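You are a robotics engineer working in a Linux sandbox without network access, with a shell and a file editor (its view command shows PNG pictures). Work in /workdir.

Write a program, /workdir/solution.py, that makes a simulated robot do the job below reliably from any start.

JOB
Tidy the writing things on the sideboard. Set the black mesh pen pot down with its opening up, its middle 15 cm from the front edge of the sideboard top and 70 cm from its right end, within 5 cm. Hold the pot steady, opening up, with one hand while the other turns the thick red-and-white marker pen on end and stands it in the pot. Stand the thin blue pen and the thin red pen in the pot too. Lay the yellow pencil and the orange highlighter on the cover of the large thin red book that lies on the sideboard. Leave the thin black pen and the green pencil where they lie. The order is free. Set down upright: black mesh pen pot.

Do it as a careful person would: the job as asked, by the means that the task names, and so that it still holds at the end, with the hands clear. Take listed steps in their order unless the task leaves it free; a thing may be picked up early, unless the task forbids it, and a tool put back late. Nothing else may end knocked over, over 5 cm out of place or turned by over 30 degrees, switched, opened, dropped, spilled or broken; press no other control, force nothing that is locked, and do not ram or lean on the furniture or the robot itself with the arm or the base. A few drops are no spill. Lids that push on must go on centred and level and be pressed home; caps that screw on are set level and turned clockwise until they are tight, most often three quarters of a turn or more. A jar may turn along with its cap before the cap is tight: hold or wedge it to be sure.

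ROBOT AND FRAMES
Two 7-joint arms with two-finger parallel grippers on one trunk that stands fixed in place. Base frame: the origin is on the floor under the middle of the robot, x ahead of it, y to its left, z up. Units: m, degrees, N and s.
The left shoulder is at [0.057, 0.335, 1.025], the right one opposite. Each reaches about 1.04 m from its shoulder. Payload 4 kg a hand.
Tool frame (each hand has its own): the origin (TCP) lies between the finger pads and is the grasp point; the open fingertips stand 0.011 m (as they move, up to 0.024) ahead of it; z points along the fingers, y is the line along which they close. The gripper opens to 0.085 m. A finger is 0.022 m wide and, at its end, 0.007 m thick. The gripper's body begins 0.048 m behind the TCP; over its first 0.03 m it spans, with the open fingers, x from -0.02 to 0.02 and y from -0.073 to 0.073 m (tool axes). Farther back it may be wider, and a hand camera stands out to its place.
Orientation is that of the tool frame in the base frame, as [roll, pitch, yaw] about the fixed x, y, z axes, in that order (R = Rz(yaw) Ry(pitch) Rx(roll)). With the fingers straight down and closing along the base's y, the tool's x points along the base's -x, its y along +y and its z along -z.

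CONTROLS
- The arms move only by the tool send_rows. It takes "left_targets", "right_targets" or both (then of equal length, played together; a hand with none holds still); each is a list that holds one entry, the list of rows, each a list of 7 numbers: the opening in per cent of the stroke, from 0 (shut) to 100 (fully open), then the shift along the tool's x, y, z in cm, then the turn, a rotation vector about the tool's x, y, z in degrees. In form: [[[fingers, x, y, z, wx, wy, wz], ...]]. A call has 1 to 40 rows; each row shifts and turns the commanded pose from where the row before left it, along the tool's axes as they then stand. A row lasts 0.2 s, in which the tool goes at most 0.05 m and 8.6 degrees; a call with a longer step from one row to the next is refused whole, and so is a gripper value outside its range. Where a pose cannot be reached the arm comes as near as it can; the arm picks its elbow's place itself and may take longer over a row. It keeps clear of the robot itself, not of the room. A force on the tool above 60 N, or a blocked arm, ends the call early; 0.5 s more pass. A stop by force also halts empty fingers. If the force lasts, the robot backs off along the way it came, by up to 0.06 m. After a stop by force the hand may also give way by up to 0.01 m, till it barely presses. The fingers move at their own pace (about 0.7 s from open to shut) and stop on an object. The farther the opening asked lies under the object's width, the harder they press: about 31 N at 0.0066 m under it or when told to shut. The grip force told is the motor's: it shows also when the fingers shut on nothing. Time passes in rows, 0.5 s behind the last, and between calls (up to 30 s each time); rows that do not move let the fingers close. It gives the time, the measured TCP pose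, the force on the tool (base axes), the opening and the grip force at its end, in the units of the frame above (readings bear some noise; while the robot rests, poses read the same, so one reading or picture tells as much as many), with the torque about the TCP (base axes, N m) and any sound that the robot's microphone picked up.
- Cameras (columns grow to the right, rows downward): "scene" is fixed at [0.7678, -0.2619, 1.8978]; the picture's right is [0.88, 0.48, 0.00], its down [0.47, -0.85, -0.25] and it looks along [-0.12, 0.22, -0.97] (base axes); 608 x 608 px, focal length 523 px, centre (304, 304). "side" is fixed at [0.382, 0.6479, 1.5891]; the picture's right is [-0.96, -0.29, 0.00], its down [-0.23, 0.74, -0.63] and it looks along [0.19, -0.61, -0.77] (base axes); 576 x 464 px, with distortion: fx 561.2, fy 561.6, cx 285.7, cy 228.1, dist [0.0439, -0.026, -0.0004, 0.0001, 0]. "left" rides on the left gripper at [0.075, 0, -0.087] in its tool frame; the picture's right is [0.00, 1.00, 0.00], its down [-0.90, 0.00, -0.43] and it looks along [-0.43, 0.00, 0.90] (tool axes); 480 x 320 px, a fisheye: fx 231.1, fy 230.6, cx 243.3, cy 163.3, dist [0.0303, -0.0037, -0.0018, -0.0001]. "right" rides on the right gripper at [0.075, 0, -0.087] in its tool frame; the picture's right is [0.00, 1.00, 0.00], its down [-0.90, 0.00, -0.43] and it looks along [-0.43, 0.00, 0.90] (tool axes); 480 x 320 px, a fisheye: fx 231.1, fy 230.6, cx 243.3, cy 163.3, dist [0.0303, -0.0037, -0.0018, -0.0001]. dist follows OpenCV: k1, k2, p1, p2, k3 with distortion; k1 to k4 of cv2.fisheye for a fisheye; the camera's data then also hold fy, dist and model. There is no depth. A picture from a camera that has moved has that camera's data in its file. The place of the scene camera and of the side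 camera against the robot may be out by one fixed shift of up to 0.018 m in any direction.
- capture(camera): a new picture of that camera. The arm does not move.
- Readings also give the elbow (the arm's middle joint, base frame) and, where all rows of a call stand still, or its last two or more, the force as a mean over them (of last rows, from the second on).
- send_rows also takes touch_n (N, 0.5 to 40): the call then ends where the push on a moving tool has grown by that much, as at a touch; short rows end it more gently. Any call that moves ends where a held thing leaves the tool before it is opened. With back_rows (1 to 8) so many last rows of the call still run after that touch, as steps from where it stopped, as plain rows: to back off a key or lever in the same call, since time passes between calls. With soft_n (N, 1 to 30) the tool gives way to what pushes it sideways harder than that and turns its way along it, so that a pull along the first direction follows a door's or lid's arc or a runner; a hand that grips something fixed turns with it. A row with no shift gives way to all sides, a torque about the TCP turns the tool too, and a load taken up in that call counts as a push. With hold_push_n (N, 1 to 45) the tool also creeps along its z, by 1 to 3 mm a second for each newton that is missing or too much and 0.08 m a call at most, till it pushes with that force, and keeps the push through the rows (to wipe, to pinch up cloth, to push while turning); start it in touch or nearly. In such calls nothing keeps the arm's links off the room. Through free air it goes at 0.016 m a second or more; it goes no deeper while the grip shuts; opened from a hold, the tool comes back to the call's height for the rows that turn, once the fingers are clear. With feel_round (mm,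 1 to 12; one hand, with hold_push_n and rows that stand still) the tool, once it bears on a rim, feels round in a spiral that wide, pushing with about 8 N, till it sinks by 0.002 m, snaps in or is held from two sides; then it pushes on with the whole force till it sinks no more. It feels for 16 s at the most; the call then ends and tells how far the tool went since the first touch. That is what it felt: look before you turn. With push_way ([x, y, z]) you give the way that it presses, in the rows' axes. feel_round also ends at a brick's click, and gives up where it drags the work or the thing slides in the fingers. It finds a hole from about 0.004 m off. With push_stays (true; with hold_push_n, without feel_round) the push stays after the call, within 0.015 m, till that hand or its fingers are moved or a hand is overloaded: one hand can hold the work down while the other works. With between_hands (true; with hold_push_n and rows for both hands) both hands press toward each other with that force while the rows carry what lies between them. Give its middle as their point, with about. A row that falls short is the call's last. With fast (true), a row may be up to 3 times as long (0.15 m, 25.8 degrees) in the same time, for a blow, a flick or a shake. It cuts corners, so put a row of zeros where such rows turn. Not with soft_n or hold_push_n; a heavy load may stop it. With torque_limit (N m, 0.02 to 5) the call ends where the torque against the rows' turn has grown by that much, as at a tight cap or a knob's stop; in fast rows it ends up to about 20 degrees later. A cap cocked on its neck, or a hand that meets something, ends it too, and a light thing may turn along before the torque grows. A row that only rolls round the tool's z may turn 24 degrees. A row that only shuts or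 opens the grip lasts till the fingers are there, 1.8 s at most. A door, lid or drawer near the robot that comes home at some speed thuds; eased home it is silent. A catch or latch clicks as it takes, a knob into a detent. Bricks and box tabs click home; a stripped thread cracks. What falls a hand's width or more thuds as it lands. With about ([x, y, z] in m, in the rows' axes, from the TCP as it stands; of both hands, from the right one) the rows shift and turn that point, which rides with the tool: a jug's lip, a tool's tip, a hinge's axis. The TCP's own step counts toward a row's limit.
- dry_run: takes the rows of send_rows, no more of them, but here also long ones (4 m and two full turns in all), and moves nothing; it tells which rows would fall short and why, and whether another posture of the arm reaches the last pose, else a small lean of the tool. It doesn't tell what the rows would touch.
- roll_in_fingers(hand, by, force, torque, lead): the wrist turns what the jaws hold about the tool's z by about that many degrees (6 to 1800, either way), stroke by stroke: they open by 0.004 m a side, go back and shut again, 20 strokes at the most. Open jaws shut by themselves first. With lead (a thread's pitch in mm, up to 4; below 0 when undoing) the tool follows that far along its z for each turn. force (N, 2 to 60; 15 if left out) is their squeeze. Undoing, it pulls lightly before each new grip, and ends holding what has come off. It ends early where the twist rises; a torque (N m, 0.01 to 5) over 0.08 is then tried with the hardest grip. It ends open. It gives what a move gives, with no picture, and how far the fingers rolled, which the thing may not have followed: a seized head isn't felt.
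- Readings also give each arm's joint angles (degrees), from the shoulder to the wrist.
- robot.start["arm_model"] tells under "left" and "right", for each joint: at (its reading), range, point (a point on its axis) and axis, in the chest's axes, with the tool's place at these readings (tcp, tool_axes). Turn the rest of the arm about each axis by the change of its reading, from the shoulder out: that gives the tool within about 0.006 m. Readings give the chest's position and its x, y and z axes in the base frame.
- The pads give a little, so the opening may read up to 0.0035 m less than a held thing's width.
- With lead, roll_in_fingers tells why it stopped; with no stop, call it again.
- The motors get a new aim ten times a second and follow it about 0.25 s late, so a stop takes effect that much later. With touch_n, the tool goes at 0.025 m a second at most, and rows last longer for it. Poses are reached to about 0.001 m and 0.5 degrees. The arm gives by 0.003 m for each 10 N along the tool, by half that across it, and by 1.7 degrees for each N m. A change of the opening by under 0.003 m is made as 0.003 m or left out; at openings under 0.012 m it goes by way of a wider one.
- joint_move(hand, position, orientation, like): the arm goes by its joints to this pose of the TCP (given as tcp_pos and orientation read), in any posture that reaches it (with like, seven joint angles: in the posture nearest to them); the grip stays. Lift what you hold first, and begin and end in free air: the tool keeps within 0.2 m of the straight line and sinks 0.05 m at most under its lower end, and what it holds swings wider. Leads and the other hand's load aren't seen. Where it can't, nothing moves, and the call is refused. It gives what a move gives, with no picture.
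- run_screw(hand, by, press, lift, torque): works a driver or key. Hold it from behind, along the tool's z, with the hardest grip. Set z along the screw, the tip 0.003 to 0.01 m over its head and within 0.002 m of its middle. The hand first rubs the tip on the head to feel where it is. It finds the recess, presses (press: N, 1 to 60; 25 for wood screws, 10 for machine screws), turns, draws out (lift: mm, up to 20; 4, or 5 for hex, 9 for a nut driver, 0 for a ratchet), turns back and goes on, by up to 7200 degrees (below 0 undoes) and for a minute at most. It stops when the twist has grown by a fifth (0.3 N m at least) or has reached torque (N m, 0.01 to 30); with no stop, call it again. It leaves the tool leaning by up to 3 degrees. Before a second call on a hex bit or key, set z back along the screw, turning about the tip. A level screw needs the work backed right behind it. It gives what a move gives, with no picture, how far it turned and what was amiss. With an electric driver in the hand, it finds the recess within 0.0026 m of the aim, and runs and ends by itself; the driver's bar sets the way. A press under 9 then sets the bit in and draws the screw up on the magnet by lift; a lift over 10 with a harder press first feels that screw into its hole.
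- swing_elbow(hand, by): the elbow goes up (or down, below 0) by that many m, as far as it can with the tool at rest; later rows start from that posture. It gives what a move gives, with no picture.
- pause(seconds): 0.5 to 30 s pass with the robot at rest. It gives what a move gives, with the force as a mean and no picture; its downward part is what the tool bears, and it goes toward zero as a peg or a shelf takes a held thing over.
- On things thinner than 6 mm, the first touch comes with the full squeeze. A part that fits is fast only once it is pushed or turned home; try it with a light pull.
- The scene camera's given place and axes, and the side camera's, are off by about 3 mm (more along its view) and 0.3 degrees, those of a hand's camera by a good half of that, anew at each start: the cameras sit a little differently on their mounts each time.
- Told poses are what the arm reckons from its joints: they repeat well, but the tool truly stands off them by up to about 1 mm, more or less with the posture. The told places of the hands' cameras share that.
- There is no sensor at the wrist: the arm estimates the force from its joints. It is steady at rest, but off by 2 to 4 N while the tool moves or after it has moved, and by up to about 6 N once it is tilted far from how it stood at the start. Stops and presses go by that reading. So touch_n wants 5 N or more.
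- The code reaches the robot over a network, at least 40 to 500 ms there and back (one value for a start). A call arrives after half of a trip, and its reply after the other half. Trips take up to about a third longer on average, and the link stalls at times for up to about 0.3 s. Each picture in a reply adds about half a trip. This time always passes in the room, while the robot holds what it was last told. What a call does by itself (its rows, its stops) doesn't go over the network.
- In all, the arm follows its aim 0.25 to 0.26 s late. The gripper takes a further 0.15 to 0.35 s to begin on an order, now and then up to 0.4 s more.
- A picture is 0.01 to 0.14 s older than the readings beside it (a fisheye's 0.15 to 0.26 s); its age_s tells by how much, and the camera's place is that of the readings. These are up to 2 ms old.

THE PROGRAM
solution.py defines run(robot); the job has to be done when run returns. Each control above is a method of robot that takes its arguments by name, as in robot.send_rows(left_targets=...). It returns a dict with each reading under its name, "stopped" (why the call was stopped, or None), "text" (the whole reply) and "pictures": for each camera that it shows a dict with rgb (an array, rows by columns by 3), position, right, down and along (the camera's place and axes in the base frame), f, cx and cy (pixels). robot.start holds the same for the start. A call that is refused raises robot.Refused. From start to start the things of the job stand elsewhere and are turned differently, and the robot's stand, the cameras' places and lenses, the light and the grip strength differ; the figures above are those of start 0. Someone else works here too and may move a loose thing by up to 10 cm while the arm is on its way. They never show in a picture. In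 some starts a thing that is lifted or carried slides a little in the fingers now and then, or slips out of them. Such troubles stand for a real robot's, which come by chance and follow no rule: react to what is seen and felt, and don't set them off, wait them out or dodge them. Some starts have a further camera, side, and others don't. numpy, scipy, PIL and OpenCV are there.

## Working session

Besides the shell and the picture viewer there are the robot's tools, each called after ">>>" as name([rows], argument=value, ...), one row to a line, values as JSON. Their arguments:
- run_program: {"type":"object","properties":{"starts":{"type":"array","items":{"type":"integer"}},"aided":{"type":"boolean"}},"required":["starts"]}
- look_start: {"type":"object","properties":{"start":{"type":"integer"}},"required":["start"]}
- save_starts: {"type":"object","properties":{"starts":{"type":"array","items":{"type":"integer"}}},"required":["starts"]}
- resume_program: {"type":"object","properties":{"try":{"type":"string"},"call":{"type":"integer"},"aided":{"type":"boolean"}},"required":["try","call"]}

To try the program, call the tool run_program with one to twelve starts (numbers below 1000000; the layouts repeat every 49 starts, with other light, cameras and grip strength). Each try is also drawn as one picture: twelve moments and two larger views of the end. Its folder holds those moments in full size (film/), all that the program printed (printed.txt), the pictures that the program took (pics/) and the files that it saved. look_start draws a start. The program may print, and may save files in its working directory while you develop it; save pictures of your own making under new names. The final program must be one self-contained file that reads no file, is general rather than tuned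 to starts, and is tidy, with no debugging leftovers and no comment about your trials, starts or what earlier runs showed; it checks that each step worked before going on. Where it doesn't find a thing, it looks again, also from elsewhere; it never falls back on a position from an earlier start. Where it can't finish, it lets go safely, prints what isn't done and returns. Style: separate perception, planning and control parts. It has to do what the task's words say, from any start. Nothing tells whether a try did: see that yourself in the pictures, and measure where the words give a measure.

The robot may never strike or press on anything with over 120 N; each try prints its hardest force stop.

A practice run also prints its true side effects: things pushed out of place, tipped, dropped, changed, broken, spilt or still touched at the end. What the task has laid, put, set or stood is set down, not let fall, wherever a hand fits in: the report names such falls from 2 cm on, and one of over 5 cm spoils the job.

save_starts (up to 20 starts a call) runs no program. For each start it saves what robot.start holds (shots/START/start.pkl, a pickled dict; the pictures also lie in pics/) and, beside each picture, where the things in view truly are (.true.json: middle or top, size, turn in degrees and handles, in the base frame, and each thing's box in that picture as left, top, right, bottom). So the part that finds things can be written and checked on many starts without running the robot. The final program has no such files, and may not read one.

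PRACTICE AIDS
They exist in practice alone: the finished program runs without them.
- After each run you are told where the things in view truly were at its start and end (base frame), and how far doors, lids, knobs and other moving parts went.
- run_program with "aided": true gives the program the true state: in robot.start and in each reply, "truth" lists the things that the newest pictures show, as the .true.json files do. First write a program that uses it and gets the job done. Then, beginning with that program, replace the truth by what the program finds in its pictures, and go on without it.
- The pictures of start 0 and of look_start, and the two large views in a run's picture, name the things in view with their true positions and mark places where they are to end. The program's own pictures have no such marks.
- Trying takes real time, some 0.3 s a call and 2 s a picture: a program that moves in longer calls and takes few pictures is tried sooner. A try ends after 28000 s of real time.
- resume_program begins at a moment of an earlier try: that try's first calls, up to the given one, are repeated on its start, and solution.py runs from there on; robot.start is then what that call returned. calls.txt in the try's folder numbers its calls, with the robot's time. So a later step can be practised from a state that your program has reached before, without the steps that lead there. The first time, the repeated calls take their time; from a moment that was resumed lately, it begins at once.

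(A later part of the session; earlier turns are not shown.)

```bash
cd /workdir; cat src/20_perception.py
```

```text
# ======================================================================================
# Perception
# ======================================================================================

# Colours relative to the sideboard's wood, as log ratios: (brightness, red / green, green / blue).
COLOURS = {
    "red": (-0.70, 0.95, -0.30),
    "blue": (-0.44, -0.55, -0.80),
    "yellow": (-0.16, -0.05, 0.80),
    "orange": (-0.17, 0.37, 0.28),
    "white": (0.28, -0.18, -0.26),
    "dark": (-1.20, -0.14, -0.26),
    "green": (-0.75, -0.62, 0.35),
}
COLOUR_WEIGHTS = np.array([0.5, 1.0, 1.0], np.float32)
UNSEEN_SCORE = 0.25


class View:
    """A picture with its camera model, the part that the robot hides, and maps of the colours sought."""

    def __init__(self, picture, shift=(0.0, 0.0, 0.0)):
        self.rgb = np.asarray(picture["rgb"])
        self.position = np.asarray(picture["position"], float) + shift
        self.axes = np.array([picture["right"], picture["down"], picture["along"]], float)
        self.focal = np.array([picture["f"], picture.get("fy", picture["f"])], float)
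        self.centre = np.array([picture["cx"], picture["cy"]], float) - 0.5
        self.fisheye = picture.get("model") == "fisheye"
        self.dist = picture.get("dist")
        self.log_rgb = np.log(self.rgb.astype(np.float32) + 12)
        self.clear = np.ones(self.rgb.shape[:2], np.float32)
        if self.fisheye:
            rows, cols = np.indices(self.clear.shape)
            off_axis = np.hypot(cols - self.centre[0], rows - self.centre[1]) / self.focal[0]
            self.clear[off_axis > 1.08] = 0
        self.wood = None
        self._maps = {}

    def project(self, points):
        local = (np.asarray(points) - self.position) @ self.axes.T
        xy, depth = local[..., :2], local[..., 2:]
        if self.fisheye:
            radius = np.linalg.norm(xy, axis=-1, keepdims=True) + 1e-9
            angle = np.arctan2(radius, depth)
            xy = xy / radius * angle * np.polyval([*self.dist[::-1], 1.0], np.minimum(angle, 1.3) ** 2)
        else:
            xy = xy / np.maximum(depth, 1e-3)
            if self.dist is not None:
                k1, k2, p1, p2, k3 = self.dist
                r2 = np.minimum((xy ** 2).sum(-1, keepdims=True), 1.5)
                tangential = np.array([p2, p1])
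                xy = xy * (np.polyval([k3, k2, k1, 1.0], r2) + 2 * (xy @ tangential)[..., None]) + r2 * tangential
        return (xy * self.focal + self.centre).astype(np.float32)

    @staticmethod
    def read(layer, pixels):
        """The layer's values at the pixels; zero outside the picture."""
        flat = pixels.reshape(-1, 2)
        padded = np.pad(flat, ((0, -len(flat) % 1024), (0, 0))).reshape(-1, 1024, 2)
        values = cv2.remap(layer, padded, None, cv2.INTER_LINEAR)
        return values.reshape(-1, *layer.shape[2:])[:len(flat)].reshape(pixels.shape[:-1] + layer.shape[2:])

    def hide(self, centres, radii):
        """Mark what lies behind these spheres as unseen."""
        rays = centres - self.position
        distances = np.linalg.norm(rays, axis=1)
        ahead = (rays @ self.axes[2] > 0.3 * distances) & (distances > 1.3 * radii)
        for (u, v), size in zip(self.project(centres[ahead]), radii[ahead] / distances[ahead]):
            cv2.circle(self.clear, (int(u), int(v)), int(1.1 * size * self.focal[0]) + 1, 0, -1)

    def balance(self, wood_points, fallback=None):
        """Take the colour of the wood from these points, so that light and colour cast drop out."""
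        pixels = self.project(wood_points)
        samples = self.read(self.log_rgb, pixels)[self.read(self.clear, pixels) > 0.99]
        woody = (np.abs(samples[:, 0] - samples[:, 1] - 0.25) < 0.25) & (samples[:, 1] - samples[:, 2] > 0.12)
        samples = samples[woody & (samples[:, 1] > 4.0)]
        if len(samples) >= 30:
            self.wood = np.median(samples, axis=0)
        else:
            self.wood = np.median(self.log_rgb, axis=(0, 1)) if fallback is None else fallback
        ratio = self.log_rgb - self.wood
        self.tone = np.dstack([ratio.mean(2), ratio[..., 0] - ratio[..., 1], ratio[..., 1] - ratio[..., 2]])
        self._maps = {}

    def colour_map(self, name):
        """From 0 to 1, how much each pixel has that colour; mixtures with wood count in part."""
        if name not in self._maps:
            target = np.array(COLOURS[name], np.float32) * COLOUR_WEIGHTS
            size = float(np.linalg.norm(target))
            tone = self.tone * COLOUR_WEIGHTS
            along = tone @ (target / size)
            across = np.maximum((tone ** 2).sum(2) - along ** 2, 0)
            spread = 0.07 + 0.33 * np.maximum(along, 0)
            self._maps[name] = np.clip((along / size - 0.15) / 0.7, 0, 1) * np.exp(-(across / spread ** 2) ** 2)
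        return self._maps[name]

    def from_above(self, layer, grid):
        """The layer resampled on a grid of points, and which of them are in sight."""
        pixels = self.project(grid)
        return self.read(layer, pixels), self.read(self.clear, pixels) > 0.99


def plane_grid(low, high, z, step):
    xs, ys = np.meshgrid(np.arange(low[0], high[0], step), np.arange(low[1], high[1], step), indexing="ij")
    return np.dstack([xs, ys, np.full_like(xs, z)])


def disc(size):
    return cv2.getStructuringElement(cv2.MORPH_ELLIPSE, (size, size))


def peaks(layer, spacing, threshold, most):
    """Indices of the strongest places of a layer, one at most in each block of spacing x spacing cells."""
    rows, cols = (n // spacing for n in layer.shape)
    blocks = layer[:rows * spacing, :cols * spacing].reshape(rows, spacing, cols, spacing).swapaxes(1, 2)
    blocks = blocks.reshape(rows * cols, spacing * spacing)
    order = np.argsort(-blocks.max(1))[:most]
    order = order[blocks[order].max(1) > threshold]
    inner = blocks[order].argmax(1)
    return order // cols * spacing + inner // spacing, order % cols * spacing + inner % spacing


def climb(score, starts, steps, rounds=12):
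    """Pattern search from several starts at once; gives the best parameters and their score."""
    best = np.array(starts, float)
    count, size = best.shape
    moves = np.array(sorted(itertools.product((0, -1, 1), repeat=size), key=np.count_nonzero)) * steps
    scale = np.ones(count)
    for _ in range(rounds):
        trials = best[:, None] + moves * scale[:, None, None]
        scores = score(trials.reshape(-1, size)).reshape(count, -1)
        choice = scores.argmax(1)
        best = trials[np.arange(count), choice]
        scale[choice == 0] *= 0.5
    winner = scores.max(1).argmax()
    return best[winner], float(scores[winner].max())


def rod_score(view, kind, centres, axes, flanks=1.0):
    """How well a thing of this kind, at each of the poses given, explains the picture (1 at best)."""
    sideways = unit(np.cross(axes, centres - view.position))[:, None, None]
    offsets = np.array([-0.55, 0, 0.55, -1, 1]) * kind.radius + [0, 0, 0, -0.0045, 0.0045]
    total, weights = 0.0, 0.0
    for colour, start, end in kind.bands:
        count = max(2, int((end - start) / 0.005))
        along = start + (np.arange(count) + 0.5) / count * (end - start)
        points = centres[:, None, None] + along[:, None, None] * axes[:, None, None] + offsets[:, None] * sideways
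        pixels = view.project(points)
        value, seen = view.read(view.colour_map(colour), pixels), view.read(view.clear, pixels)
        contrast = value[..., :3].mean(-1) - flanks * (value * seen)[..., 3:].mean(-1)
        band = (contrast * seen[..., 1] + UNSEEN_SCORE * (1 - seen[..., 1])).mean(-1)
        total = total + (end - start) * np.log(np.maximum(band, 0) + 0.1)
        weights += end - start
    return np.exp(total / weights) - 0.1


def find_lying(view, name, low, high, surface):
    """The best match for a thing that lies at the height of the surface, between the corners given."""
    kind = KINDS[name]
    colour, start, end = kind.bands[0]
    z = surface + kind.radius
    grid = plane_grid(low, high, z, 0.002)
    layer, seen = view.from_above(view.colour_map(colour), grid)
    layer = cv2.morphologyEx(cv2.GaussianBlur(layer * seen, (0, 0), 1.2), cv2.MORPH_TOPHAT, disc(15))
    seeds = grid[peaks(layer, 5, 0.15, 150)]
    if not len(seeds):
        return None, 0.0

    def pose(p):
        axes = heading(p[..., 2])
        return np.stack([p[..., 0], p[..., 1], z + 0 * p[..., 0]], -1) - (start + end) / 2 * axes, axes

    def score(p):
        return rod_score(view, kind, *pose(p))

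    turns = np.arange(0, 360, 5.0)
    trials = np.column_stack([np.repeat(seeds[:, :2], len(turns), 0), np.tile(turns, len(seeds))])
    best, quality = climb(score, trials[np.argsort(-score(trials))[:12]], (0.003, 0.003, 2.5))
    return Rod(name, *pose(best)), quality


def pot_score(view, feet):
    """How well an upright pot with the middle of its foot at each of these places explains the picture."""
    radial = heading(np.arange(0, 360, 7.5))
    darkness = np.clip(-view.tone[..., 0] - 0.25, 0, 0.9) / 0.9 * (view.tone[..., 1] < 0.3)

    def dark(points):
        pixels = view.project(points)
        seen = view.read(view.clear, pixels)
        return view.read(darkness, pixels) * seen + UNSEEN_SCORE * (1 - seen)

    rim = feet[:, None] + (POT_RADIUS - 0.001) * radial + (POT_HEIGHT - 0.003) * UP
    aside = 0.0055 * unit(np.cross(np.cross(UP, radial), rim - view.position))
    rim_contrast = (dark(rim) - (dark(rim + aside) + dark(rim - aside)) / 2).mean(1)
    floor = feet[:, None] + POT_FLOOR * UP
    inside = np.mean([dark(floor + r * radial).mean(1) for r in (0.015, 0.028, 0.036)], axis=0)
    outside = dark(floor + (POT_RADIUS + 0.008) * radial).mean(1)
    return rim_contrast + 0.5 * (inside - outside)


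def find_pot(view, low, high, surface):
    grid = plane_grid(low, high, surface, 0.004)
    layer, seen = view.from_above(view.colour_map("dark"), grid)
    seeds = grid[peaks(cv2.blur(layer * seen, (13, 13)), 3, 0.3, 40)]
    if not len(seeds):
        return None, 0.0

    def score(p):
        return pot_score(view, np.column_stack([p, np.full(len(p), surface)]))

    around = plane_grid((-0.008, -0.008), (0.009, 0.009), 0, 0.004).reshape(-1, 3)
    trials = (seeds[:, None] + around).reshape(-1, 3)[:, :2]
    best, quality = climb(score, trials[np.argsort(-score(trials))[:5]], (0.002, 0.002), 8)
    return np.array([*best, surface]), quality


def find_book(view, low, high, surface):
    """The red cover, if all of it is in sight."""
    step = 0.003
    grid = plane_grid(low, high, surface + BOOK_TOP, step)
    tone, seen = view.from_above(view.tone, grid)
    red = ((tone[..., 1] > 0.25) & (tone[..., 2] < 0.0) & seen).astype(np.uint8)
    red = cv2.morphologyEx(cv2.morphologyEx(red, cv2.MORPH_CLOSE, disc(3)), cv2.MORPH_OPEN, disc(9))
    count, labels, stats, _ = cv2.connectedComponentsWithStats(cv2.dilate(red, disc(11)))
    if count < 2:
        return None
    cells = np.argwhere((labels == 1 + stats[1:, cv2.CC_STAT_AREA].argmax()) & (red > 0))
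    middle, size, turn = cv2.minAreaRect(cells.astype(np.float32))
    if np.abs(np.sort(size) * step - BOOK_SIZE).max() > 0.022:
        return None
    centre = grid[0, 0] + np.array([*middle, 0]) * step
    return Book(centre, heading(turn if size[0] > size[1] else turn + 90))


def find_plant(view, low, high, surface):
    """Places over which leaves stand."""
    grid = plane_grid(low, high, surface + 0.6 * PLANT_HEIGHT, 0.004)
    tone, seen = view.from_above(view.tone, grid)
    leaves = ((tone[..., 1] < -0.35) & (tone[..., 2] > -0.15) & (tone[..., 0] < -0.4) & seen).astype(np.uint8)
    leaves = cv2.morphologyEx(leaves, cv2.MORPH_OPEN, disc(5))
    return grid[::5, ::5][leaves[::5, ::5] > 0][:, :2]


def find_edge(view, inside, outward, span, reach):
    """Where the wood ends on the way outward from a point on it, as a coordinate along that way."""
    step = 0.002
    distances = np.arange(0, reach, step)
    lanes = np.linspace(-span, span, 121)[:, None, None] * np.cross(UP, outward)
    tone, seen = view.from_above(view.tone, inside + lanes + distances[:, None] * outward)
    tone = cv2.GaussianBlur(tone, (5, 1), 1.0)
    enough = seen.sum(0) >= 15
    if not enough.any():
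        return None
    profile = np.full((len(distances), 3), np.nan)
    profile[enough] = np.nanmedian(np.where(seen[..., None], tone, np.nan)[:, enough], axis=0)
    change = np.nan_to_num(np.linalg.norm((profile[4:] - profile[:-4]) * (0.7, 1.5, 1.0), axis=1))
    before = np.nan_to_num(np.linalg.norm(profile[:-4] * (0.3, 1.5, 1.0), axis=1), nan=1.0)
    strong = np.flatnonzero((change > 0.16) & (before < 0.2))
    if not len(strong):
        return None
    first = strong[0] + change[strong[0]:strong[0] + 8].argmax()
    return float(inside @ outward + (first + 2) * step)


def camera_shift(position, seen, true):
    """The shift of a camera that moves the places where it saw things to their true places."""
    seen, true = np.array(seen), np.array(true)

    def misfit(shift):
        stretch = 1 + shift[2] / (position[2] - seen[:, 2:])
        moved = position[:2] + shift[:2] + (seen[:, :2] - position[:2]) * stretch
        return np.append((moved - true[:, :2]).ravel(), 0.1 * shift)

    return least_squares(misfit, np.zeros(3), loss="soft_l1", f_scale=0.003).x
```

```bash
cd /workdir; cat src/30_planning.py
```

```text
# ======================================================================================
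# Planning
# ======================================================================================

LONGEST_STRETCH = 0.728
HOVER = 0.085
CARRY_HEIGHT = 0.04
TRAVEL_HEIGHT = TOP_HEIGHT + 0.19
TRAVEL_MARGIN = 0.012
POT_CARRY_HEIGHTS = (0.014, 0.028)
POT_GRIP_HEIGHT = 0.071
POT_GRIP_SHORT = 0.004
HOME = {hand: Pose(np.array([0.34, side * 0.35, 1.10]), FINGERS_DOWN) for hand, side in zip(HANDS, (1, -1))}
HOME_POSTURE = (0.0, 0.0, 0.0, 90.0, 0.0, 90.0, 0.0)


@dataclass(frozen=True)
class Grasp:
    cost: float
    pose: Pose
    opening: float
    held: Rod

    @property
    def hover(self):
        return self.pose.backed(HOVER)

    @property
    def lifted(self):
        return self.pose.backed(CARRY_HEIGHT / -self.pose.axes[2, 2])


@dataclass(frozen=True)
class Insertion:
    """A way to stand a held pen in the pot: where to look from, to enter, to let go and to withdraw to."""
    view: Pose
    entry: Pose
    seated: Pose
    clear: Pose
    opening: float


@dataclass(frozen=True)
class Plan:
    """The path to the first stop, what is to be done there, and the whole path with its last posture."""
    approach: list
    action: object
    path: list
    joints: np.ndarray


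def pot_spheres(pose, foot, contents):
    """A held pot with what stands in it, as spheres in the tool frame."""
    ring = foot + (POT_RADIUS - 0.004) * heading(np.arange(0, 360, 20.0))
    spheres = np.vstack([np.column_stack([ring + z * UP, np.full(len(ring), 0.004)]) for z in (0.004, 0.094)] +
                        [rod.spheres() for rod in contents])
    return np.column_stack([pose.to_tool(spheres[:, :3]), spheres[:, 3]])


class Planner:
    """Finds paths for one hand past the things on the sideboard and the other arm."""

    def __init__(self, arm, world, other_arm):
        self.arm, self.world, self.other_arm = arm, world, other_arm

    def among(self, world):
        return Planner(self.arm, world, self.other_arm)

    def room(self, spheres, resting=None):
        gaps = np.linalg.norm(spheres[..., None, :3] - self.other_arm[:, :3], axis=-1)
        to_arm = (gaps - spheres[..., None, 3] - self.other_arm[:, 3]).min((-1, -2)) - 0.008
        return np.minimum(self.world.clearance(spheres, resting), to_arm)

    def hand_room(self, poses, opening, load=None, landing=False):
        """The room around the hand and its load at each pose; landing lets pads and load come down."""
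        spheres = hand_spheres(opening)
        resting = list(range(PAD_SPHERES))
        if load is not None:
            resting += range(len(spheres), len(spheres) + len(load))
            spheres = np.vstack([spheres, load])
        return self.room(placed(spheres, poses), resting if landing else None)

    def trace(self, joints, path):
        """The last posture of a path that the arm can follow with its links clear, else None."""
        if max(self.arm.stretch(pose) for pose in path) > LONGEST_STRETCH + 0.003:
            return None
        postures = self.arm.follow(joints, path)
        if postures is None:
            return None
        room = self.room(np.array([self.arm.link_spheres(q) for q in [joints, *postures[::-2]]]))
        return postures[-1] if room[1:].min() >= min(0.005, room[0] - 0.002) else None

    def raised(self, pose, height):
        rise = max(height - pose.position[2], 0)
        inward = unit((self.arm.shoulder - pose.position) * (1, 1, 0))
        return pose.shifted(rise * (UP + (0.45 * inward if self.arm.stretch(pose) > 0.66 else 0)))

    def route(self, joints, start, goal, opening, load=None):
        """A free path and its last posture, or None. An empty hand travels high, and a load low."""
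        near = level_distance(start.position, goal.position) < 0.05
        heights = (0.0, TRAVEL_HEIGHT) if near or load is not None else (TRAVEL_HEIGHT, 0.0)
        ends = self.hand_room([start, goal], opening, load)
        margin = min(TRAVEL_MARGIN, ends[0] - 0.002, max(ends[1] - 0.002, 0))
        middle = (start.position + goal.position) / 2
        inward = unit((self.arm.shoulder - middle) * (1, 1, 0))
        aside = unit(np.cross(UP, goal.position - start.position))
        detours = (0 * UP, 0.08 * inward, 0.06 * aside, -0.06 * aside, 0.05 * UP + 0.05 * inward, 0.15 * inward)
        yaw_change = abs(wrapped(goal.yaw_and_lean()[0] - start.yaw_and_lean()[0]))
        for long_way in (False, True) if yaw_change > 60 else (False,):
            for height, detour in itertools.product(heights, detours):
                first, last = self.raised(start, height), self.raised(goal, height)
                via = (first.position + last.position) / 2 + detour
                path = leg(start, first, 0.02) + leg(first, last, 0.035 if load is None else 0.025, via, long_way) + \
                    leg(last, goal, 0.02)
                if load is not None and not self.keeps_over_top(path, load):
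                    continue
                if self.hand_room(path, opening, load).min() >= margin:
                    end = self.trace(joints, path)
                    if end is not None:
                        return path, end
        return None

    def keeps_over_top(self, path, load):
        """Whether the load is carried where it would land on the sideboard, should it slip."""
        margins = self.world.margin(placed(load, path)[..., :3].mean(1))
        return margins.min() >= min(0.05, margins[0] - 0.003, margins[-1] - 0.003)

    def grasps(self, rod, by_the_end, current):
        """Ways to take a lying thing, best first. A pen for the pot is taken near the end that will be on top."""
        kind = rod.kind
        if by_the_end:
            holds = ((0.0, kind.length / 2 - (0.018 if kind.radius > 0.008 else 0.026)),)
            tilts = [(abs(tilt + 18) / 25, tilt) for tilt in (-35, -26, -18, -10, 0)]
        else:
            holds = [(abs(shift) * 22, shift) for shift in (0, -0.015, 0.015, -0.03, 0.03)]
            tilts = [((tilt / 42) ** 2, tilt) for tilt in (-45, -36, -27, -18, -9, 0, 9, 18, 27, 36, 45)]
        rolls = (0, 5, -5, 10, -10, 15, -15, 20, -20) if kind.radius > 0.008 else (0, 4, -4, 8, -8)
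        options = []
        for flip, skew, (tilt_cost, tilt), roll in itertools.product((0, 180), (0, 15, -15, 30, -30), tilts, rolls):
            yaw = bearing(rod.axis) + flip + skew
            along = heading(yaw)
            axes = turn(along, roll) @ tool_axes(yaw, tilt)
            turning = angle_between(current.axes, axes)
            for (hold_cost, hold), (gap_cost, gap) in itertools.product(holds, ((0, 0.008), (0.5, 0.005))):
                opening = 2 * (kind.radius + gap) + 0.025 * np.tan(np.radians(abs(skew)))
                bite = kind.radius - (opening / 2 + PAD_THICKNESS) * np.sin(np.radians(abs(roll)))
                point = rod.centre + hold * rod.axis * (-1 if flip else 1)
                ahead = (fingertip_drop(axes, opening) - kind.radius) / -axes[2, 2]
                pose = Pose(point - ahead * axes[:, 2], axes)
                stretch = self.arm.stretch(pose)
                if bite < 0.0012 or stretch > LONGEST_STRETCH:
                    continue
                cost = tilt_cost + hold_cost + gap_cost + abs(skew) / 8 + 3 * (1 - bite / kind.radius) + \
                    max(stretch - 0.69, 0) * 25 + turning / 250 + 0.3 * (turning > 4)
                held = Rod(rod.name, point - hold * along, along * (-1 if flip else 1)).to_tool(pose)
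                options.append(Grasp(cost, pose, opening, held))
        around = self.among(self.world.without(rod.name))
        free = []
        for grasp in sorted(options, key=lambda g: g.cost):
            poses = [grasp.pose.backed(back) for back in (0, 0.012, 0.03, 0.055, HOVER)]
            room = around.hand_room(poses, grasp.opening, landing=True).min()
            if room >= 0:
                free.append(replace(grasp, cost=grasp.cost + 150 * max(0.006 - room, 0)))
            if len(free) >= 250:
                break
        return sorted(free, key=lambda g: g.cost)

    def pick(self, joints, start, opening, grasps, onward):
        """Plans to take a thing by one of the grasps and go on with it by onward(planner, joints, grasp)."""
        tried = []
        for grasp in grasps:
            if any(angle_between(grasp.pose.axes, axes) < 7 for axes in tried):
                continue
            if len(tried) >= 16:
                return
            tried.append(grasp.pose.axes)
            found = self.route(joints, start, grasp.hover, max(opening, grasp.opening))
            if found is None:
                continue
            taking = leg(grasp.hover, grasp.pose) + leg(grasp.pose, grasp.lifted)
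            lifted = self.trace(found[1], taking)
            if lifted is None:
                continue
            rest = next(onward(self.among(self.world.without(grasp.held.name)), lifted, grasp), None)
            if rest is not None:
                yield Plan(found[0], grasp, found[0] + taking + rest.path, rest.joints)

    def spots_on_book(self, name):
        book = self.world.book
        across = np.cross(UP, book.axis)
        centres = [book.centre + a * book.axis + b * across
                   for a in np.arange(-0.08, 0.081, 0.02) for b in np.arange(-0.06, 0.061, 0.015)]

        def cost(ends):
            margin = book.margin(ends).min(-1)
            rolling_room = book.margin(ends.mean(-2))
            return np.where(margin > 0.012, 60 * np.maximum(0.035 - margin, 0) + 25 * np.maximum(0.065 - rolling_room, 0), np.inf)

        return np.array(centres) + KINDS[name].radius * UP, cost

    def spots_on_top(self, name):
        """Free places in easy reach, clear of the pot's goal."""
        world = self.world
        centres = plane_grid((world.front + 0.08, world.right + 0.1), (world.front + 0.24, world.left - 0.3),
                             TOP_HEIGHT + KINDS[name].radius, 0.03).reshape(-1, 3)
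        preferred = world.pot_goal + (-0.03, 0.2 if name in FOR_THE_POT[1:] else -0.17, 0)

        def cost(ends):
            points = np.stack([ends[..., 0, :], ends.mean(-2), ends[..., 1, :]], -2)
            free = (world.margin(points).min(-1) > 0.02) & \
                (np.linalg.norm((points - world.pot_goal)[..., :2], axis=-1).min(-1) > 0.12)
            if world.book is not None:
                free &= world.book.margin(points).max(-1) < -0.04
            return np.where(free, 10 * np.linalg.norm(ends.mean(-2) - preferred, axis=-1), np.inf)

        return centres, cost

    def lay(self, joints, start, held, opening, spots):
        """Plans to lay a held thing level on one of the spots."""
        centres, spot_cost = spots
        now = held.to_base(start)
        dip = np.degrees(np.arcsin(now.axis[2]))
        level = turn(unit(np.cross(UP, now.axis)), dip) @ start.axes
        options = []
        for yaw in range(-180, 180, 15):
            axes = turn(UP, yaw) @ level
            half = held.kind.length / 2 * (axes @ held.axis)
            costs = spot_cost(np.stack([centres - half, centres + half], 1))
            for centre, cost in zip(centres[np.isfinite(costs)], costs[np.isfinite(costs)]):
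                pose = Pose(centre - axes @ held.centre, axes)
                stretch = self.arm.stretch(pose.backed(0.02))
                if stretch < LONGEST_STRETCH - 0.002:
                    cost += abs(yaw) / 120 + max(stretch - 0.68, 0) * 25 + 3 * level_distance(now.centre, centre)
                    options.append((cost, yaw, pose))
        load, routes = held.spheres(), {}
        for _, yaw, pose in sorted(options, key=lambda option: option[0])[:600]:
            if routes.get(yaw, 0) >= 2 or self.hand_room([pose, pose.backed(0.04)], opening, load, True).min() < 0.008:
                continue
            if sum(routes.values()) >= 14:
                return
            routes[yaw] = routes.get(yaw, 0) + 1
            above = pose.shifted(0.019 * UP)
            found = self.route(joints, start, above, 2 * held.kind.radius, load)
            if found is not None:
                rest = leg(above, pose) + leg(pose, pose.backed(HOVER))
                end = self.trace(found[1], rest)
                if end is not None:
                    yield Plan(found[0], pose, found[0] + rest, end)

    def insertions(self, held, current):
        """Ways to stand a held pen in the pot past what is in it, best first."""
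        world, kind = self.world, held.kind
        down = held.axis * -np.sign(held.axis @ (0, 0, -0.3) + held.axis[0])
        tip = held.centre + kind.length / 2 * down
        grip_tilt = np.degrees(np.arctan2(down[2], -down[0]))
        opening = 2 * kind.radius + 0.014
        floor = world.pot + POT_FLOOR * UP + np.vstack(
            [[0, 0, 0]] + [r * heading(np.arange(0, 360, 360 / n)) for r, n in ((0.009, 8), (0.017, 16), (0.023, 20))])
        natural = bearing(world.pot - self.arm.shoulder) * 1.5
        options = []
        for yaw, lean, sway in itertools.product(range(-120, 121, 12), (0, 6, 12), (0, -8, 8)):
            axes = turn(heading(float(yaw)), sway) @ tool_axes(yaw, 90 - grip_tilt - lean)
            rising = -axes @ down
            shaft = floor[:, None] + np.linspace(0, 0.17, 18)[:, None] * rising
            inside = shaft[..., 2] < TOP_HEIGHT + POT_HEIGHT + 0.005
            room = np.where(inside, POT_INNER_RADIUS - np.linalg.norm((shaft - world.pot)[..., :2], axis=-1), 1).min(1)
            for other in world.standing.values():
                room = np.minimum(room, other.distance(shaft).min(1))
            room -= kind.radius
            for i in np.argsort(-room)[:4]:
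                seated = Pose(floor[i] - axes @ tip, axes)
                if room[i] > 0 and self.arm.stretch(seated) < 0.71:
                    cost = 300 * max(0.011 - room[i], 0) + abs(yaw - natural) / 70 + abs(sway) / 30 + \
                        abs(lean - 12) / 25 + angle_between(current.axes, axes) / 150
                    options.append((cost, seated, rising))
        free = []
        for cost, seated, rising in sorted(options, key=lambda option: option[0])[:250]:
            entry = seated.shifted((POT_HEIGHT + 0.018) / rising[2] * rising)
            away = -unit(seated.axes[:, 2] * (1, 1, 0) + 0.1 * seated.axes[:, 0] * (1, 1, 0))
            way = Insertion(entry.shifted(0.085 * away + 0.005 * UP), entry, seated,
                            seated.shifted(0.04 * away + 0.075 * UP), opening)
            poses = [seated] + leg(seated, entry) + leg(seated, way.clear, 0.02)
            room = self.hand_room(poses, opening).min()
            if room >= 0:
                free.append((cost + 200 * max(0.008 - room, 0), way))
        return [way for _, way in sorted(free, key=lambda option: option[0])]

    def stand(self, joints, start, held, look_first):
        """Plans to stand a held pen in the pot; they stop first in front of it, or else right over it."""
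        tried = []
        for way in self.insertions(held, start):
            if any(angle_between(way.seated.axes, axes) < 13 for axes in tried):
                continue
            if len(tried) >= 8:
                return
            tried.append(way.seated.axes)
            stop = way.view if look_first else way.entry
            found = self.route(joints, start, stop, 2 * held.kind.radius, held.spheres())
            if found is not None:
                rest = leg(stop, way.entry) + leg(way.entry, way.seated) + leg(way.seated, way.clear)
                end = self.trace(found[1], rest)
                if end is not None:
                    yield Plan(found[0], way, found[0] + rest, end)

    @staticmethod
    def pot_grip(foot, yaw):
        return Pose(foot + POT_GRIP_HEIGHT * UP - POT_GRIP_SHORT * heading(float(yaw)), tool_axes(yaw, 70))

    @staticmethod
    def before_pot(grip):
        return grip.backed(0.095).shifted(0.015 * UP)

    def can_close_in(self, grip):
        """Whether the open hand gets round the pot at this pose without meeting anything else."""
        poses = leg(self.before_pot(grip), grip.backed(0.05), 0.015) + leg(grip.backed(0.05), grip, 0.015)
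        return self.among(replace(self.world, pot=None)).hand_room(poses, STROKE).min() >= 0

    def take_pot(self, joints, start, opening, goal, hold_yaws):
        """Plans to take the pot round its wall and bring it to the goal, ending at one of the yaws."""
        foot = self.world.pot
        facing = bearing(start.axes[:, 2])
        at_pot = level_distance(start.position, foot) < 0.16
        for hold_yaw in hold_yaws:
            preferred = facing if at_pot else hold_yaw
            for yaw in sorted(range(-120, 121, 15), key=lambda y: abs(y - preferred))[:9]:
                grip = self.pot_grip(foot, yaw)
                if self.arm.stretch(grip) > 0.70 or not self.can_close_in(grip):
                    continue
                before = self.before_pot(grip)
                found = self.route(joints, start, before, max(opening, STROKE))
                closing_in = leg(before, grip)
                gripped = None if found is None else self.trace(found[1], closing_in)
                rest = None if gripped is None else self.carry_pot(gripped, grip, goal, hold_yaw)
                if rest is not None:
                    yield Plan(found[0], (grip, rest), found[0] + closing_in + rest.path, rest.joints)
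                    break

    def carry_pot(self, joints, grip, goal, yaw):
        """The plan to carry the held pot low to the goal, or None."""
        load = pot_spheres(grip, self.world.pot, self.world.standing.values())
        around, end = self.among(self.world.without_pot()), self.pot_grip(goal, yaw)
        if around.hand_room([end], STROKE, load, True)[0] < 0.002 or \
                not self.among(self.world.with_pot_at(goal)).can_close_in(end):
            return None
        for height in POT_CARRY_HEIGHTS:
            first, last = grip.shifted(height * UP), end.shifted(height * UP)
            path = leg(grip, first, 0.005) + leg(first, last, 0.015)
            if around.hand_room(path, STROKE, load, True).min() >= 0.002 and \
                    around.hand_room(leg(first, last, 0.015), STROKE, load).min() >= 0:
                lowering = leg(last, end)
                final = self.trace(joints, path + lowering)
                if final is not None:
                    return Plan(path, end, path + lowering, final)
        return None
```

```bash
cd /workdir; cat dev/common.py dev/explib.py dev/plantest.py dev/ptest.py dev/mont.py; ls runs/005_start0 runs/006_start0; cat solution.py
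```

```text
import pickle, json, numpy as np, cv2, os
def load(s):
    st=pickle.load(open(f'/workdir/shots/{s}/start.pkl','rb'))
    th={}
    for c in st['pictures']:
        for t in json.load(open(f'/workdir/shots/{s}/pics/000_{c}.true.json'))['things']:
            k=(t['name'],tuple(t.get('centre',t.get('top'))))
            if k not in th: th[k]=t
    return st,list(th.values())
def project(p,P):
    P=np.asarray(P,float); d=P-p['position']
    x=d@p['right'];y=d@p['down'];z=d@p['along']
    m=p.get('model'); fy=p.get('fy',p['f'])
    if m=='fisheye':
        r=np.hypot(x,y)+1e-12; t=np.arctan2(r,z);k=p['dist'];t2=t*t
        td=t*(1+t2*(k[0]+t2*(k[1]+t2*(k[2]+t2*k[3]))))
        a=x/r*td;b=y/r*td
    else:
        a=x/z;b=y/z
        if 'dist' in p:
            k1,k2,p1,p2,k3=p['dist'];r2=a*a+b*b;s=1+r2*(k1+r2*(k2+r2*k3))
            a,b=a*s+2*p1*a*b+p2*(r2+2*a*a),b*s+p1*(r2+2*b*b)+2*p2*a*b
    return np.stack([p['f']*a+p['cx'],fy*b+p['cy']],-1)
def ortho(p,z=0.805,x0=0.38,x1=1.0,y0=-0.75,y1=0.8,res=0.002):
    xs=np.arange(x1,x0,-res);ys=np.arange(y1,y0,-res)
    X,Y=np.meshgrid(xs,ys,indexing='ij')
    uv=project(p,np.stack([X,Y,np.full_like(X,z)],-1)).astype(np.float32)
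    return cv2.remap(p['rgb'],uv[...,0],uv[...,1],cv2.INTER_CUBIC)
import numpy as np, pickle, time
from scipy.spatial.transform import Rotation as Rot
np.set_printoptions(precision=4,suppress=True,linewidth=200)
class X:
    def __init__(s,robot):
        s.r=robot; s.last=robot.start; s.g={'left':100,'right':100}; s.n=0
    def pose(s,h):
        return np.array(s.last[h+'_tcp_pos']),Rot.from_euler('xyz',s.last[h+'_orientation'],degrees=True).as_matrix()
    def rows(s,h,wps,step=0.04,ang=7,g=None):
        p,R=s.pose(h); rows=[]
        if g is not None: s.g[h]=g
        for P,Q in wps:
            P=np.array(P,float)
            rv=Rot.from_matrix(R.T@Q).as_rotvec()
            n=max(1,int(np.ceil(max(np.linalg.norm(P-p)/step,np.degrees(np.linalg.norm(rv))/ang))))
            d=(P-p)/n
            for i in range(n):
                rows.append([s.g[h],*(R.T@d*100),*np.degrees(rv/n)]); R=R@Rot.from_rotvec(rv/n).as_matrix()
            p=P
        return [[float(v) for v in r] for r in rows]
    def move(s,h,wps,step=0.04,ang=7,g=None,**kw):
        rows=s.rows(h,wps,step,ang,g)
        for i in range(0,len(rows),40):
            s.last=s.r.send_rows(**{h+'_targets':[rows[i:i+40]]},**kw)
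            if s.last['stopped']: break
        p,R=s.pose(h)
        print(h,'t',s.last['time'],'p',p,'err',p-wps[-1][0],round(np.degrees(Rot.from_matrix(R.T@wps[-1][1]).magnitude()),2),'q',s.last[h+'_joint angles'],'F',s.last[h+'_wrist_force'],'w',s.last[h+'_width'],s.last['stopped'])
        return s.last
    def grip(s,h,g):
        s.g[h]=g
        s.last=s.r.send_rows(**{h+'_targets':[[[g,0,0,0,0,0,0]]]})
        print('grip',h,g,s.last[h+'_width'],s.last[h+'_grasp_force'],s.last[h+'_wrist_force'],s.last['time'],s.last['stopped'])
    def cap(s,c,tag=''):
        r=s.r.capture(camera=c)
        pickle.dump({'pic':r['pictures'][c],'state':{k:v for k,v in s.last.items() if k not in('pictures','arm_model')},'truth':r.get('truth')},open(f'cap_{s.n:03d}_{c}_{tag}.pkl','wb')); s.n+=1
        return r
def frame(z,x):
    z=np.array(z,float);z/=np.linalg.norm(z);x=np.array(x,float);x-=z*(x@z);x/=np.linalg.norm(x)
    return np.column_stack([x,np.cross(z,x),z])
def hd(a): return np.array([np.cos(np.radians(a)),np.sin(np.radians(a)),0])
DOWN=np.array([0,0,-1.])
import sys; sys.path.insert(0,'/workdir/dev')
from common import load
import time
for f in ['00_head','10_geometry','20_perception','30_planning']: exec(open(f'/workdir/src/{f}.py').read())
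np.set_printoptions(precision=3,suppress=True,linewidth=200)
def truth(th):
    top=np.array([t for t in th if t['name']=='sideboard top'][0]['top'])
    T={}
    for t in th:
        n={'marker pen':'marker','highlighter':'highlighter','pen pot':'pot'}.get(t['name'])
        if t['name']=='pen' and t['centre'][0]<top[0]+0.1: n='red pen' if 'blue pen' in T else 'blue pen'
        if t['name']=='pencil' and t['centre'][1]<top[1]+0.25: n='yellow pencil'
        if t['name']=='paperback' and t['size'][0]<0.011: n='book'
        if n: T[n]=(np.array(t['centre']),t['yaw'])
    T['black pen']=(top+[0.159,-0.088,0.005],-90);T['green pencil']=(top+[0.142,0.3,0.004],-90)
    return top,T
def make(s):
    st,th=load(s); top,T=truth(th)
    w=World(top[0]-0.21,top[0]+0.21,top[1]-0.7,top[1]+0.7,pot=np.array([*T['pot'][0][:2],0.8]),book=Book(np.array([*T['book'][0][:2],0.822]),heading(94.)))
    for n in KINDS: w.lying[n]=Rod(n,np.array([*T[n][0][:2],0.8+KINDS[n].radius]),heading(float(T[n][1])))
    g=plane_grid((-.13,-.13),(.13,.13),0,0.02).reshape(-1,3)[:,:2]; w.plant=g[np.linalg.norm(g,axis=1)<0.13]+top[:2]+(0.042,0.56)
    arms={h:Arm(st['arm_model'][h],st['chest position'],st['chest axes']) for h in HANDS}
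    q={}
    for h in HANDS:
        q0=np.array(HOME_POSTURE); q[h]=arms[h].follow(q0,leg(arms[h].forward(q0)[0],HOME[h]))[-1]
    return w,arms,q
def desc(g):
    a=g.held.axis; tilt=np.degrees(np.arctan2(a[2]*np.sign(a[0]),abs(a[0])))
    return f"c{g.cost:.1f} t{tilt:.0f} r{np.degrees(np.arcsin(g.pose.axes[2,1])):.0f} o{g.opening*1000:.0f}"
if __name__=='__main__':
  for s in [int(a) for a in sys.argv[1:]] or range(49):
    w,arms,q=make(s); o=f'{s:2d}'
    def P(h,qq=None,ww=None): return Planner(arms[h],ww or w,arms[OTHER[h]].spheres(q[OTHER[h]] if qq is None else qq,STROKE))
    def book(name):
        t=time.time(); opts=sorted([(P(h).grasps(w.lying[name],False,HOME[h]),h) for h in HANDS],key=lambda o:(o[0][0].cost if o[0] else 99)+(o[1]=='left')*1.0)
        for gs,h in opts:
            pl=next(P(h).pick(q[h],HOME[h],0.04,gs,lambda p,j,g:p.lay(j,g.lifted,g.held,g.opening,p.spots_on_book(name))),None)
            if pl: 
                pose=pl.path[-1].backed(-HOVER); w.lying[name]=pl.action.held.to_base(pose)
                return f" |{name[:3]} {h[0]} {desc(pl.action)} m{w.book.margin(w.lying[name].points(2)).min()*1000:.0f} {time.time()-t:.0f}s"
        return f" |{name[:3]} NONE({[len(g) for g,h in opts]}) {time.time()-t:.0f}s"
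    o+=book('yellow pencil')+book('highlighter')
    t=time.time(); ok=False
    for pp in P('left').take_pot(q['left'],HOME['left'],STROKE,w.pot_goal,(-60,-75,-45,-90)):
        w2=w.with_pot_at(w.pot_goal); p=P('right',pp.joints,w2)
        pl=next(p.pick(q['right'],HOME['right'],0.04,p.grasps(w.lying['marker'],True,HOME['right']),lambda p,j,g:p.stand(j,g.lifted,g.held,True)),None)
        if pl: ok=True; break
    o+=f" |pot {bearing(pp.action[0].axes[:,2]):.0f}>{bearing(pp.action[1].action.axes[:,2]):.0f}"+(f" mar {desc(pl.action)} y{bearing(pl.path[-1].axes[:,2]):.0f}" if ok else ' mar NONE')+f" {time.time()-t:.0f}s"
    w=w.with_pot_at(w.pot_goal).without('marker')
    if not w.is_on_book('highlighter'): o+=book('highlighter')
    def lean(n,az,r):
        a=w.pot+POT_FLOOR*UP-heading(az)*(0.0365-r); b=w.pot+0.098*UP+heading(az)*(0.0365-r); d=unit(b-a); return Rod(n,a+d*KINDS[n].length/2,d)
    w.standing['marker']=lean('marker',bearing(pl.path[-1].axes[:,2]) if ok else 50.,0.0085)
    for n in ['blue pen','red pen']:
        t=time.time(); p=P('left')
        pl=next(p.pick(q['left'],HOME['left'],0.04,p.grasps(w.lying[n],True,HOME['left']),lambda p,j,g:p.stand(j,g.lifted,g.held,True)),None)
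        o+=f" |{n[:3]} "+(f"{desc(pl.action)} y{bearing(pl.path[-1].axes[:,2]):.0f}" if pl else 'NONE')+f" {time.time()-t:.0f}s"
        w=w.without(n)
    print(o,flush=True)
import sys; sys.path.insert(0,'/workdir/dev')
from common import load
import pickle,time
exec(open('/workdir/src/00_head.py').read())
UP=np.array([0,0,1.])
def unit(v): return v/(np.linalg.norm(v,axis=-1,keepdims=True)+1e-12)
def heading(a): a=np.radians(a); return np.stack([np.cos(a),np.sin(a),0*a],-1)
@dataclass
class Rod: name:str; centre:np.ndarray; axis:np.ndarray
@dataclass
class Book: centre:np.ndarray; axis:np.ndarray
exec(open('/workdir/src/20_perception.py').read())
np.set_printoptions(precision=3,suppress=True,linewidth=200)
def truth(th):
    top=np.array([t for t in th if t['name']=='sideboard top'][0]['top'])
    T={}
    for t in th:
        n={'marker pen':'marker','highlighter':'highlighter','pen pot':'pot'}.get(t['name'])
        if t['name']=='pen' and t['centre'][0]<top[0]+0.1: n='red pen' if 'blue pen' in T else 'blue pen'
        if t['name']=='pencil' and t['centre'][1]<top[1]+0.25: n='yellow pencil'
        if t['name']=='paperback' and t['size'][0]<0.011: n='book'
        if n: T[n]=(np.array(t['centre']),t['yaw'])
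    T['black pen']=(top+[0.159,-0.088,0.005],-90);T['green pencil']=(top+[0.142,0.3,0.004],-90)
    return top,T
if __name__=='__main__':
  stats={}
  for s in range(int(sys.argv[1]),int(sys.argv[2])):
    st,th=load(s); top,T=truth(th); t0=time.time()
    v=View(st['pictures']['scene']); v.balance(plane_grid((0.56,-0.2),(0.83,0.4),0.8,0.01))
    ins=np.array([0.68,0.1,0.8])
    fr=-find_edge(v,ins,np.array([-1.,0,0]),0.3,0.4); bk=find_edge(v,ins,np.array([1.,0,0]),0.3,0.4)
    low,high=(fr-0.01,top[1]-0.7),(bk,top[1]+0.7)
    F={n:find_lying(v,n,low,high,0.8) for n in KINDS}
    pot,pq=find_pot(v,low,high,0.8); book=find_book(v,low,high,0.8)
    ns=['marker','blue pen','red pen','yellow pencil','highlighter']
    sh=camera_shift(v.position,[F[n][0].centre for n in ns],[T[n][0] for n in ns])
    def corr(p): return v.position[:2]+sh[:2]+(p[:2]-v.position[:2])*(1+sh[2]/(v.position[2]-p[2]))
    o=f"{s:2d} sh{np.round(sh*1000).astype(int)} e {1000*(corr(np.array([fr,0.1,0.8]))[0]-top[0]):.0f} {1000*(corr(np.array([bk,0.1,0.8]))[0]-top[0]):.0f}"
    for n,(r,q) in F.items():
        if r is None: o+=f' {n[:3]}:none'; continue
        e=np.linalg.norm(corr(r.centre)-T[n][0][:2])*1000; a=(np.degrees(np.arctan2(r.axis[1],r.axis[0]))-T[n][1]+180)%360-180
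        o+=f" {n[:3]}:{q:.2f},{e:.0f},{a:.0f}"
        if e<10:
            for c,a0,a1 in KINDS[n].bands:
                P=r.centre+np.linspace(a0+0.003,a1-0.003,15)[:,None]*r.axis
                stats.setdefault((n,c,a0),[]).append(np.median(v.read(v.tone,v.project(P)),0))
    o+=f" pot:{pq:.2f},{np.linalg.norm(corr(pot)-T['pot'][0][:2])*1000:.0f}"
    o+=" book:"+('none' if book is None else f"{np.linalg.norm(corr(book.centre)-T['book'][0][:2])*1000:.0f},{np.degrees(np.arctan2(book.axis[1],book.axis[0]))%180:.0f}")
    print(o,f'{time.time()-t0:.1f}s')
  for k,a in stats.items(): print(k,np.mean(a,0),np.std(a,0))
import sys,cv2,numpy as np
# usage: mont.py out cols width files...
out,cols,w=sys.argv[1],int(sys.argv[2]),int(sys.argv[3])
ims=[]
for f in sys.argv[4:]:
    im=cv2.imread(f); im=cv2.resize(im,(w,int(im.shape[0]*w/im.shape[1])),interpolation=cv2.INTER_CUBIC if w>im.shape[1] else cv2.INTER_AREA)
    cv2.putText(im,f.split('/')[-1][:-4],(5,18),0,0.6,(0,255,0),1); ims.append(im)
while len(ims)%cols: ims.append(np.zeros_like(ims[0]))
rows=[]
for i in range(0,len(ims),cols):
    h=max(m.shape[0] for m in ims[i:i+cols])
    rows.append(np.hstack([np.pad(m,((0,h-m.shape[0]),(0,0),(0,0))) for m in ims[i:i+cols]]))
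cv2.imwrite(out,np.vstack(rows))
runs/005_start0:
calls.txt
cap_000_right_pencil.pkl
cap_001_right_highl.pkl
cap_002_left_pot.pkl
cap_003_side_.pkl
cap_004_scene_.pkl
cap_005_left_pot2.pkl
cap_006_side_.pkl
cap_007_side_.pkl
cap_008_scene_.pkl
cap_009_left_.pkl
film
film.png
pics
printed.txt
solution.py

runs/006_start0:
calls.txt
cap_000_left_shape.pkl
cap_001_left_shape.pkl
cap_002_left_shape.pkl
cap_003_right_hover.pkl
cap_004_right_held.pkl
cap_005_right_above.pkl
cap_006_side_.pkl
cap_007_right_in.pkl
cap_008_right_let.pkl
cap_009_right_after.pkl
cap_010_left_hover.pkl
cap_011_left_held.pkl
cap_012_left_above.pkl
cap_013_side_.pkl
cap_014_left_in.pkl
cap_015_left_let.pkl
cap_016_left_after.pkl
cap_017_scene_.pkl
cap_018_left_top.pkl
film
film.png
pics
printed.txt
solution.py
import numpy as np, pickle, time
from scipy.spatial.transform import Rotation as Rot
np.set_printoptions(precision=4,suppress=True,linewidth=200)
class X:
    def __init__(s,robot):
        s.r=robot; s.last=robot.start; s.g={'left':100,'right':100}; s.n=0
    def pose(s,h):
        return np.array(s.last[h+'_tcp_pos']),Rot.from_euler('xyz',s.last[h+'_orientation'],degrees=True).as_matrix()
    def rows(s,h,wps,step=0.04,ang=7,g=None):
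        p,R=s.pose(h); rows=[]
        if g is not None: s.g[h]=g
        for P,Q in wps:
            P=np.array(P,float)
            rv=Rot.from_matrix(R.T@Q).as_rotvec()
            n=max(1,int(np.ceil(max(np.linalg.norm(P-p)/step,np.degrees(np.linalg.norm(rv))/ang))))
            d=(P-p)/n
            for i in range(n):
                rows.append([s.g[h],*(R.T@d*100),*np.degrees(rv/n)]); R=R@Rot.from_rotvec(rv/n).as_matrix()
            p=P
        return [[float(v) for v in r] for r in rows]
    def move(s,h,wps,step=0.04,ang=7,g=None,**kw):
        rows=s.rows(h,wps,step,ang,g)
        for i in range(0,len(rows),40):
            s.last=s.r.send_rows(**{h+'_targets':[rows[i:i+40]]},**kw)
            if s.last['stopped']: break
        p,R=s.pose(h)
        print(h,'t',s.last['time'],'p',p,'err',p-wps[-1][0],round(np.degrees(Rot.from_matrix(R.T@wps[-1][1]).magnitude()),2),'q',s.last[h+'_joint angles'],'F',s.last[h+'_wrist_force'],'w',s.last[h+'_width'],s.last['stopped'])
        return s.last
    def grip(s,h,g):
        s.g[h]=g
        s.last=s.r.send_rows(**{h+'_targets':[[[g,0,0,0,0,0,0]]]})
        print('grip',h,g,s.last[h+'_width'],s.last[h+'_grasp_force'],s.last[h+'_wrist_force'],s.last['time'],s.last['stopped'])
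    def cap(s,c,tag=''):
        r=s.r.capture(camera=c)
        pickle.dump({'pic':r['pictures'][c],'state':{k:v for k,v in s.last.items() if k not in('pictures','arm_model')},'truth':r.get('truth')},open(f'cap_{s.n:03d}_{c}_{tag}.pkl','wb')); s.n+=1
        return r
def frame(z,x):
    z=np.array(z,float);z/=np.linalg.norm(z);x=np.array(x,float);x-=z*(x@z);x/=np.linalg.norm(x)
    return np.column_stack([x,np.cross(z,x),z])
def hd(a): return np.array([np.cos(np.radians(a)),np.sin(np.radians(a)),0])
DOWN=np.array([0,0,-1.])
def tilt(az,pitch):
    d=hd(az); a=np.radians(pitch)
    return frame(d*np.cos(a)+DOWN*np.sin(a),[0,0,1]+d*0.5 if pitch>80 else [0,0,1])
def tr(r):
    for t in r.get('truth',[]):
        if t['name'] in('pen pot','marker pen','pen') and t['centre'][0]<0.8: print('   ',t['name'],t['centre'],t['yaw'],t['tilt'],t['foot_top_z'])
def run(robot):
    x=X(robot)
    x.last=robot.joint_move(hand='right',position=[0.55,-0.2,1.0],orientation=[180,0,0],like=[0,30,0,60,0,90,0])
    x.last=robot.joint_move(hand='left',position=[0.45,0.3,1.1],orientation=[180,0,0],like=[0,30,0,60,0,90,0])
    x.move('right',[([0.55,-0.2,0.98],frame(DOWN,hd(0)))],g=100)
    x.move('left',[([0.55,0.2,1.05],frame(DOWN,hd(-90))),([0.55,0.12,1.02],tilt(-90,-5))])
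    x.cap('left','shape')
    x.move('right',[([0.55,-0.2,0.98],frame(DOWN,hd(90)))],g=100)
    x.cap('left','shape')
    x.grip('right',20)
    x.cap('left','shape')
    x.move('left',[([0.55,0.2,1.05],frame(DOWN,hd(-90))),([0.45,0.3,1.1],frame(DOWN,hd(0)))])
    # marker by its near end
    pot=np.array([0.72,0.192,0.8])
    def stand(h,c,yaw,L,r,hold,a,az,lean,entry,gopen,via):
        d=hd(yaw); a_=np.radians(a)
        Q=frame(DOWN*np.cos(a_)+d*np.sin(a_),-d)
        G=np.array(c)-d*(L/2-hold)
        ahead=0.0238-(r-0.0005-0.011*np.sin(a_))/np.cos(a_)
        P=G-Q[:,2]*ahead
        x.move(h,[(P+[0,0,0.1],frame(DOWN,hd(via))),(P+[0,0,0.09],Q)],g=gopen); x.cap(h,'hover')
        x.move(h,[(P+[0,0,0.012],Q)])
        x.move(h,[(P+[0,0,-0.008],Q)],step=0.003,touch_n=5)
        p,_=x.pose(h); print('touch at',p[2]-P[2])
        x.move(h,[(p+[0,0,0.0005],Q)]); x.grip(h,0)
        p,Q=x.pose(h); tipT=Q.T@(np.array(c)+d*L/2-p); axT=Q.T@d
        x.move(h,[(p+[0,0,0.04],Q)],step=0.015); tr(x.cap(h,'held'))
        Q1=Rot.from_rotvec([0,0,np.radians(az+180-yaw)]).as_matrix()@Q
        Q2=tilt(az,a+lean); ax=Q2@axT
        tip=pot+entry+[0,0,0.004]
        x.move(h,[(tip-ax*0.12-Q2@tipT-hd(az)*0.08,Q1),(tip-ax*0.12-Q2@tipT,Q2)],step=0.03,ang=6)
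        tr(x.cap(h,'above')); x.cap('side')
        x.move(h,[(tip-ax*0.015-Q2@tipT,Q2)],step=0.015)
        x.move(h,[(tip+ax*0.01-Q2@tipT,Q2)],step=0.002,touch_n=5)
        p,Q=x.pose(h); print('tip at',p+Q@tipT-pot)
        tr(x.cap(h,'in'))
        x.grip(h,gopen); tr(x.cap(h,'let'))
        x.move(h,[(p-Q[:,2]*0.05+[0,0,0.04],Q)],step=0.015); tr(x.cap(h,'after'))
        x.move(h,[(p-hd(az)*0.1+[0,0,0.16],frame(DOWN,hd(az)))])
    stand('right',[0.595,-0.038,0.8085],38,0.135,0.0085,0.02,20,50,10,-hd(50)*0.012,42,130)
    x.move('right',[([0.4,-0.3,1.1],frame(DOWN,hd(0)))])
    stand('left',[0.583,0.27,0.805],87,0.142,0.005,0.028,15,-40,10,-hd(50)*0.021,30,-50)
    x.cap('scene'); x.cap('left','top')
```

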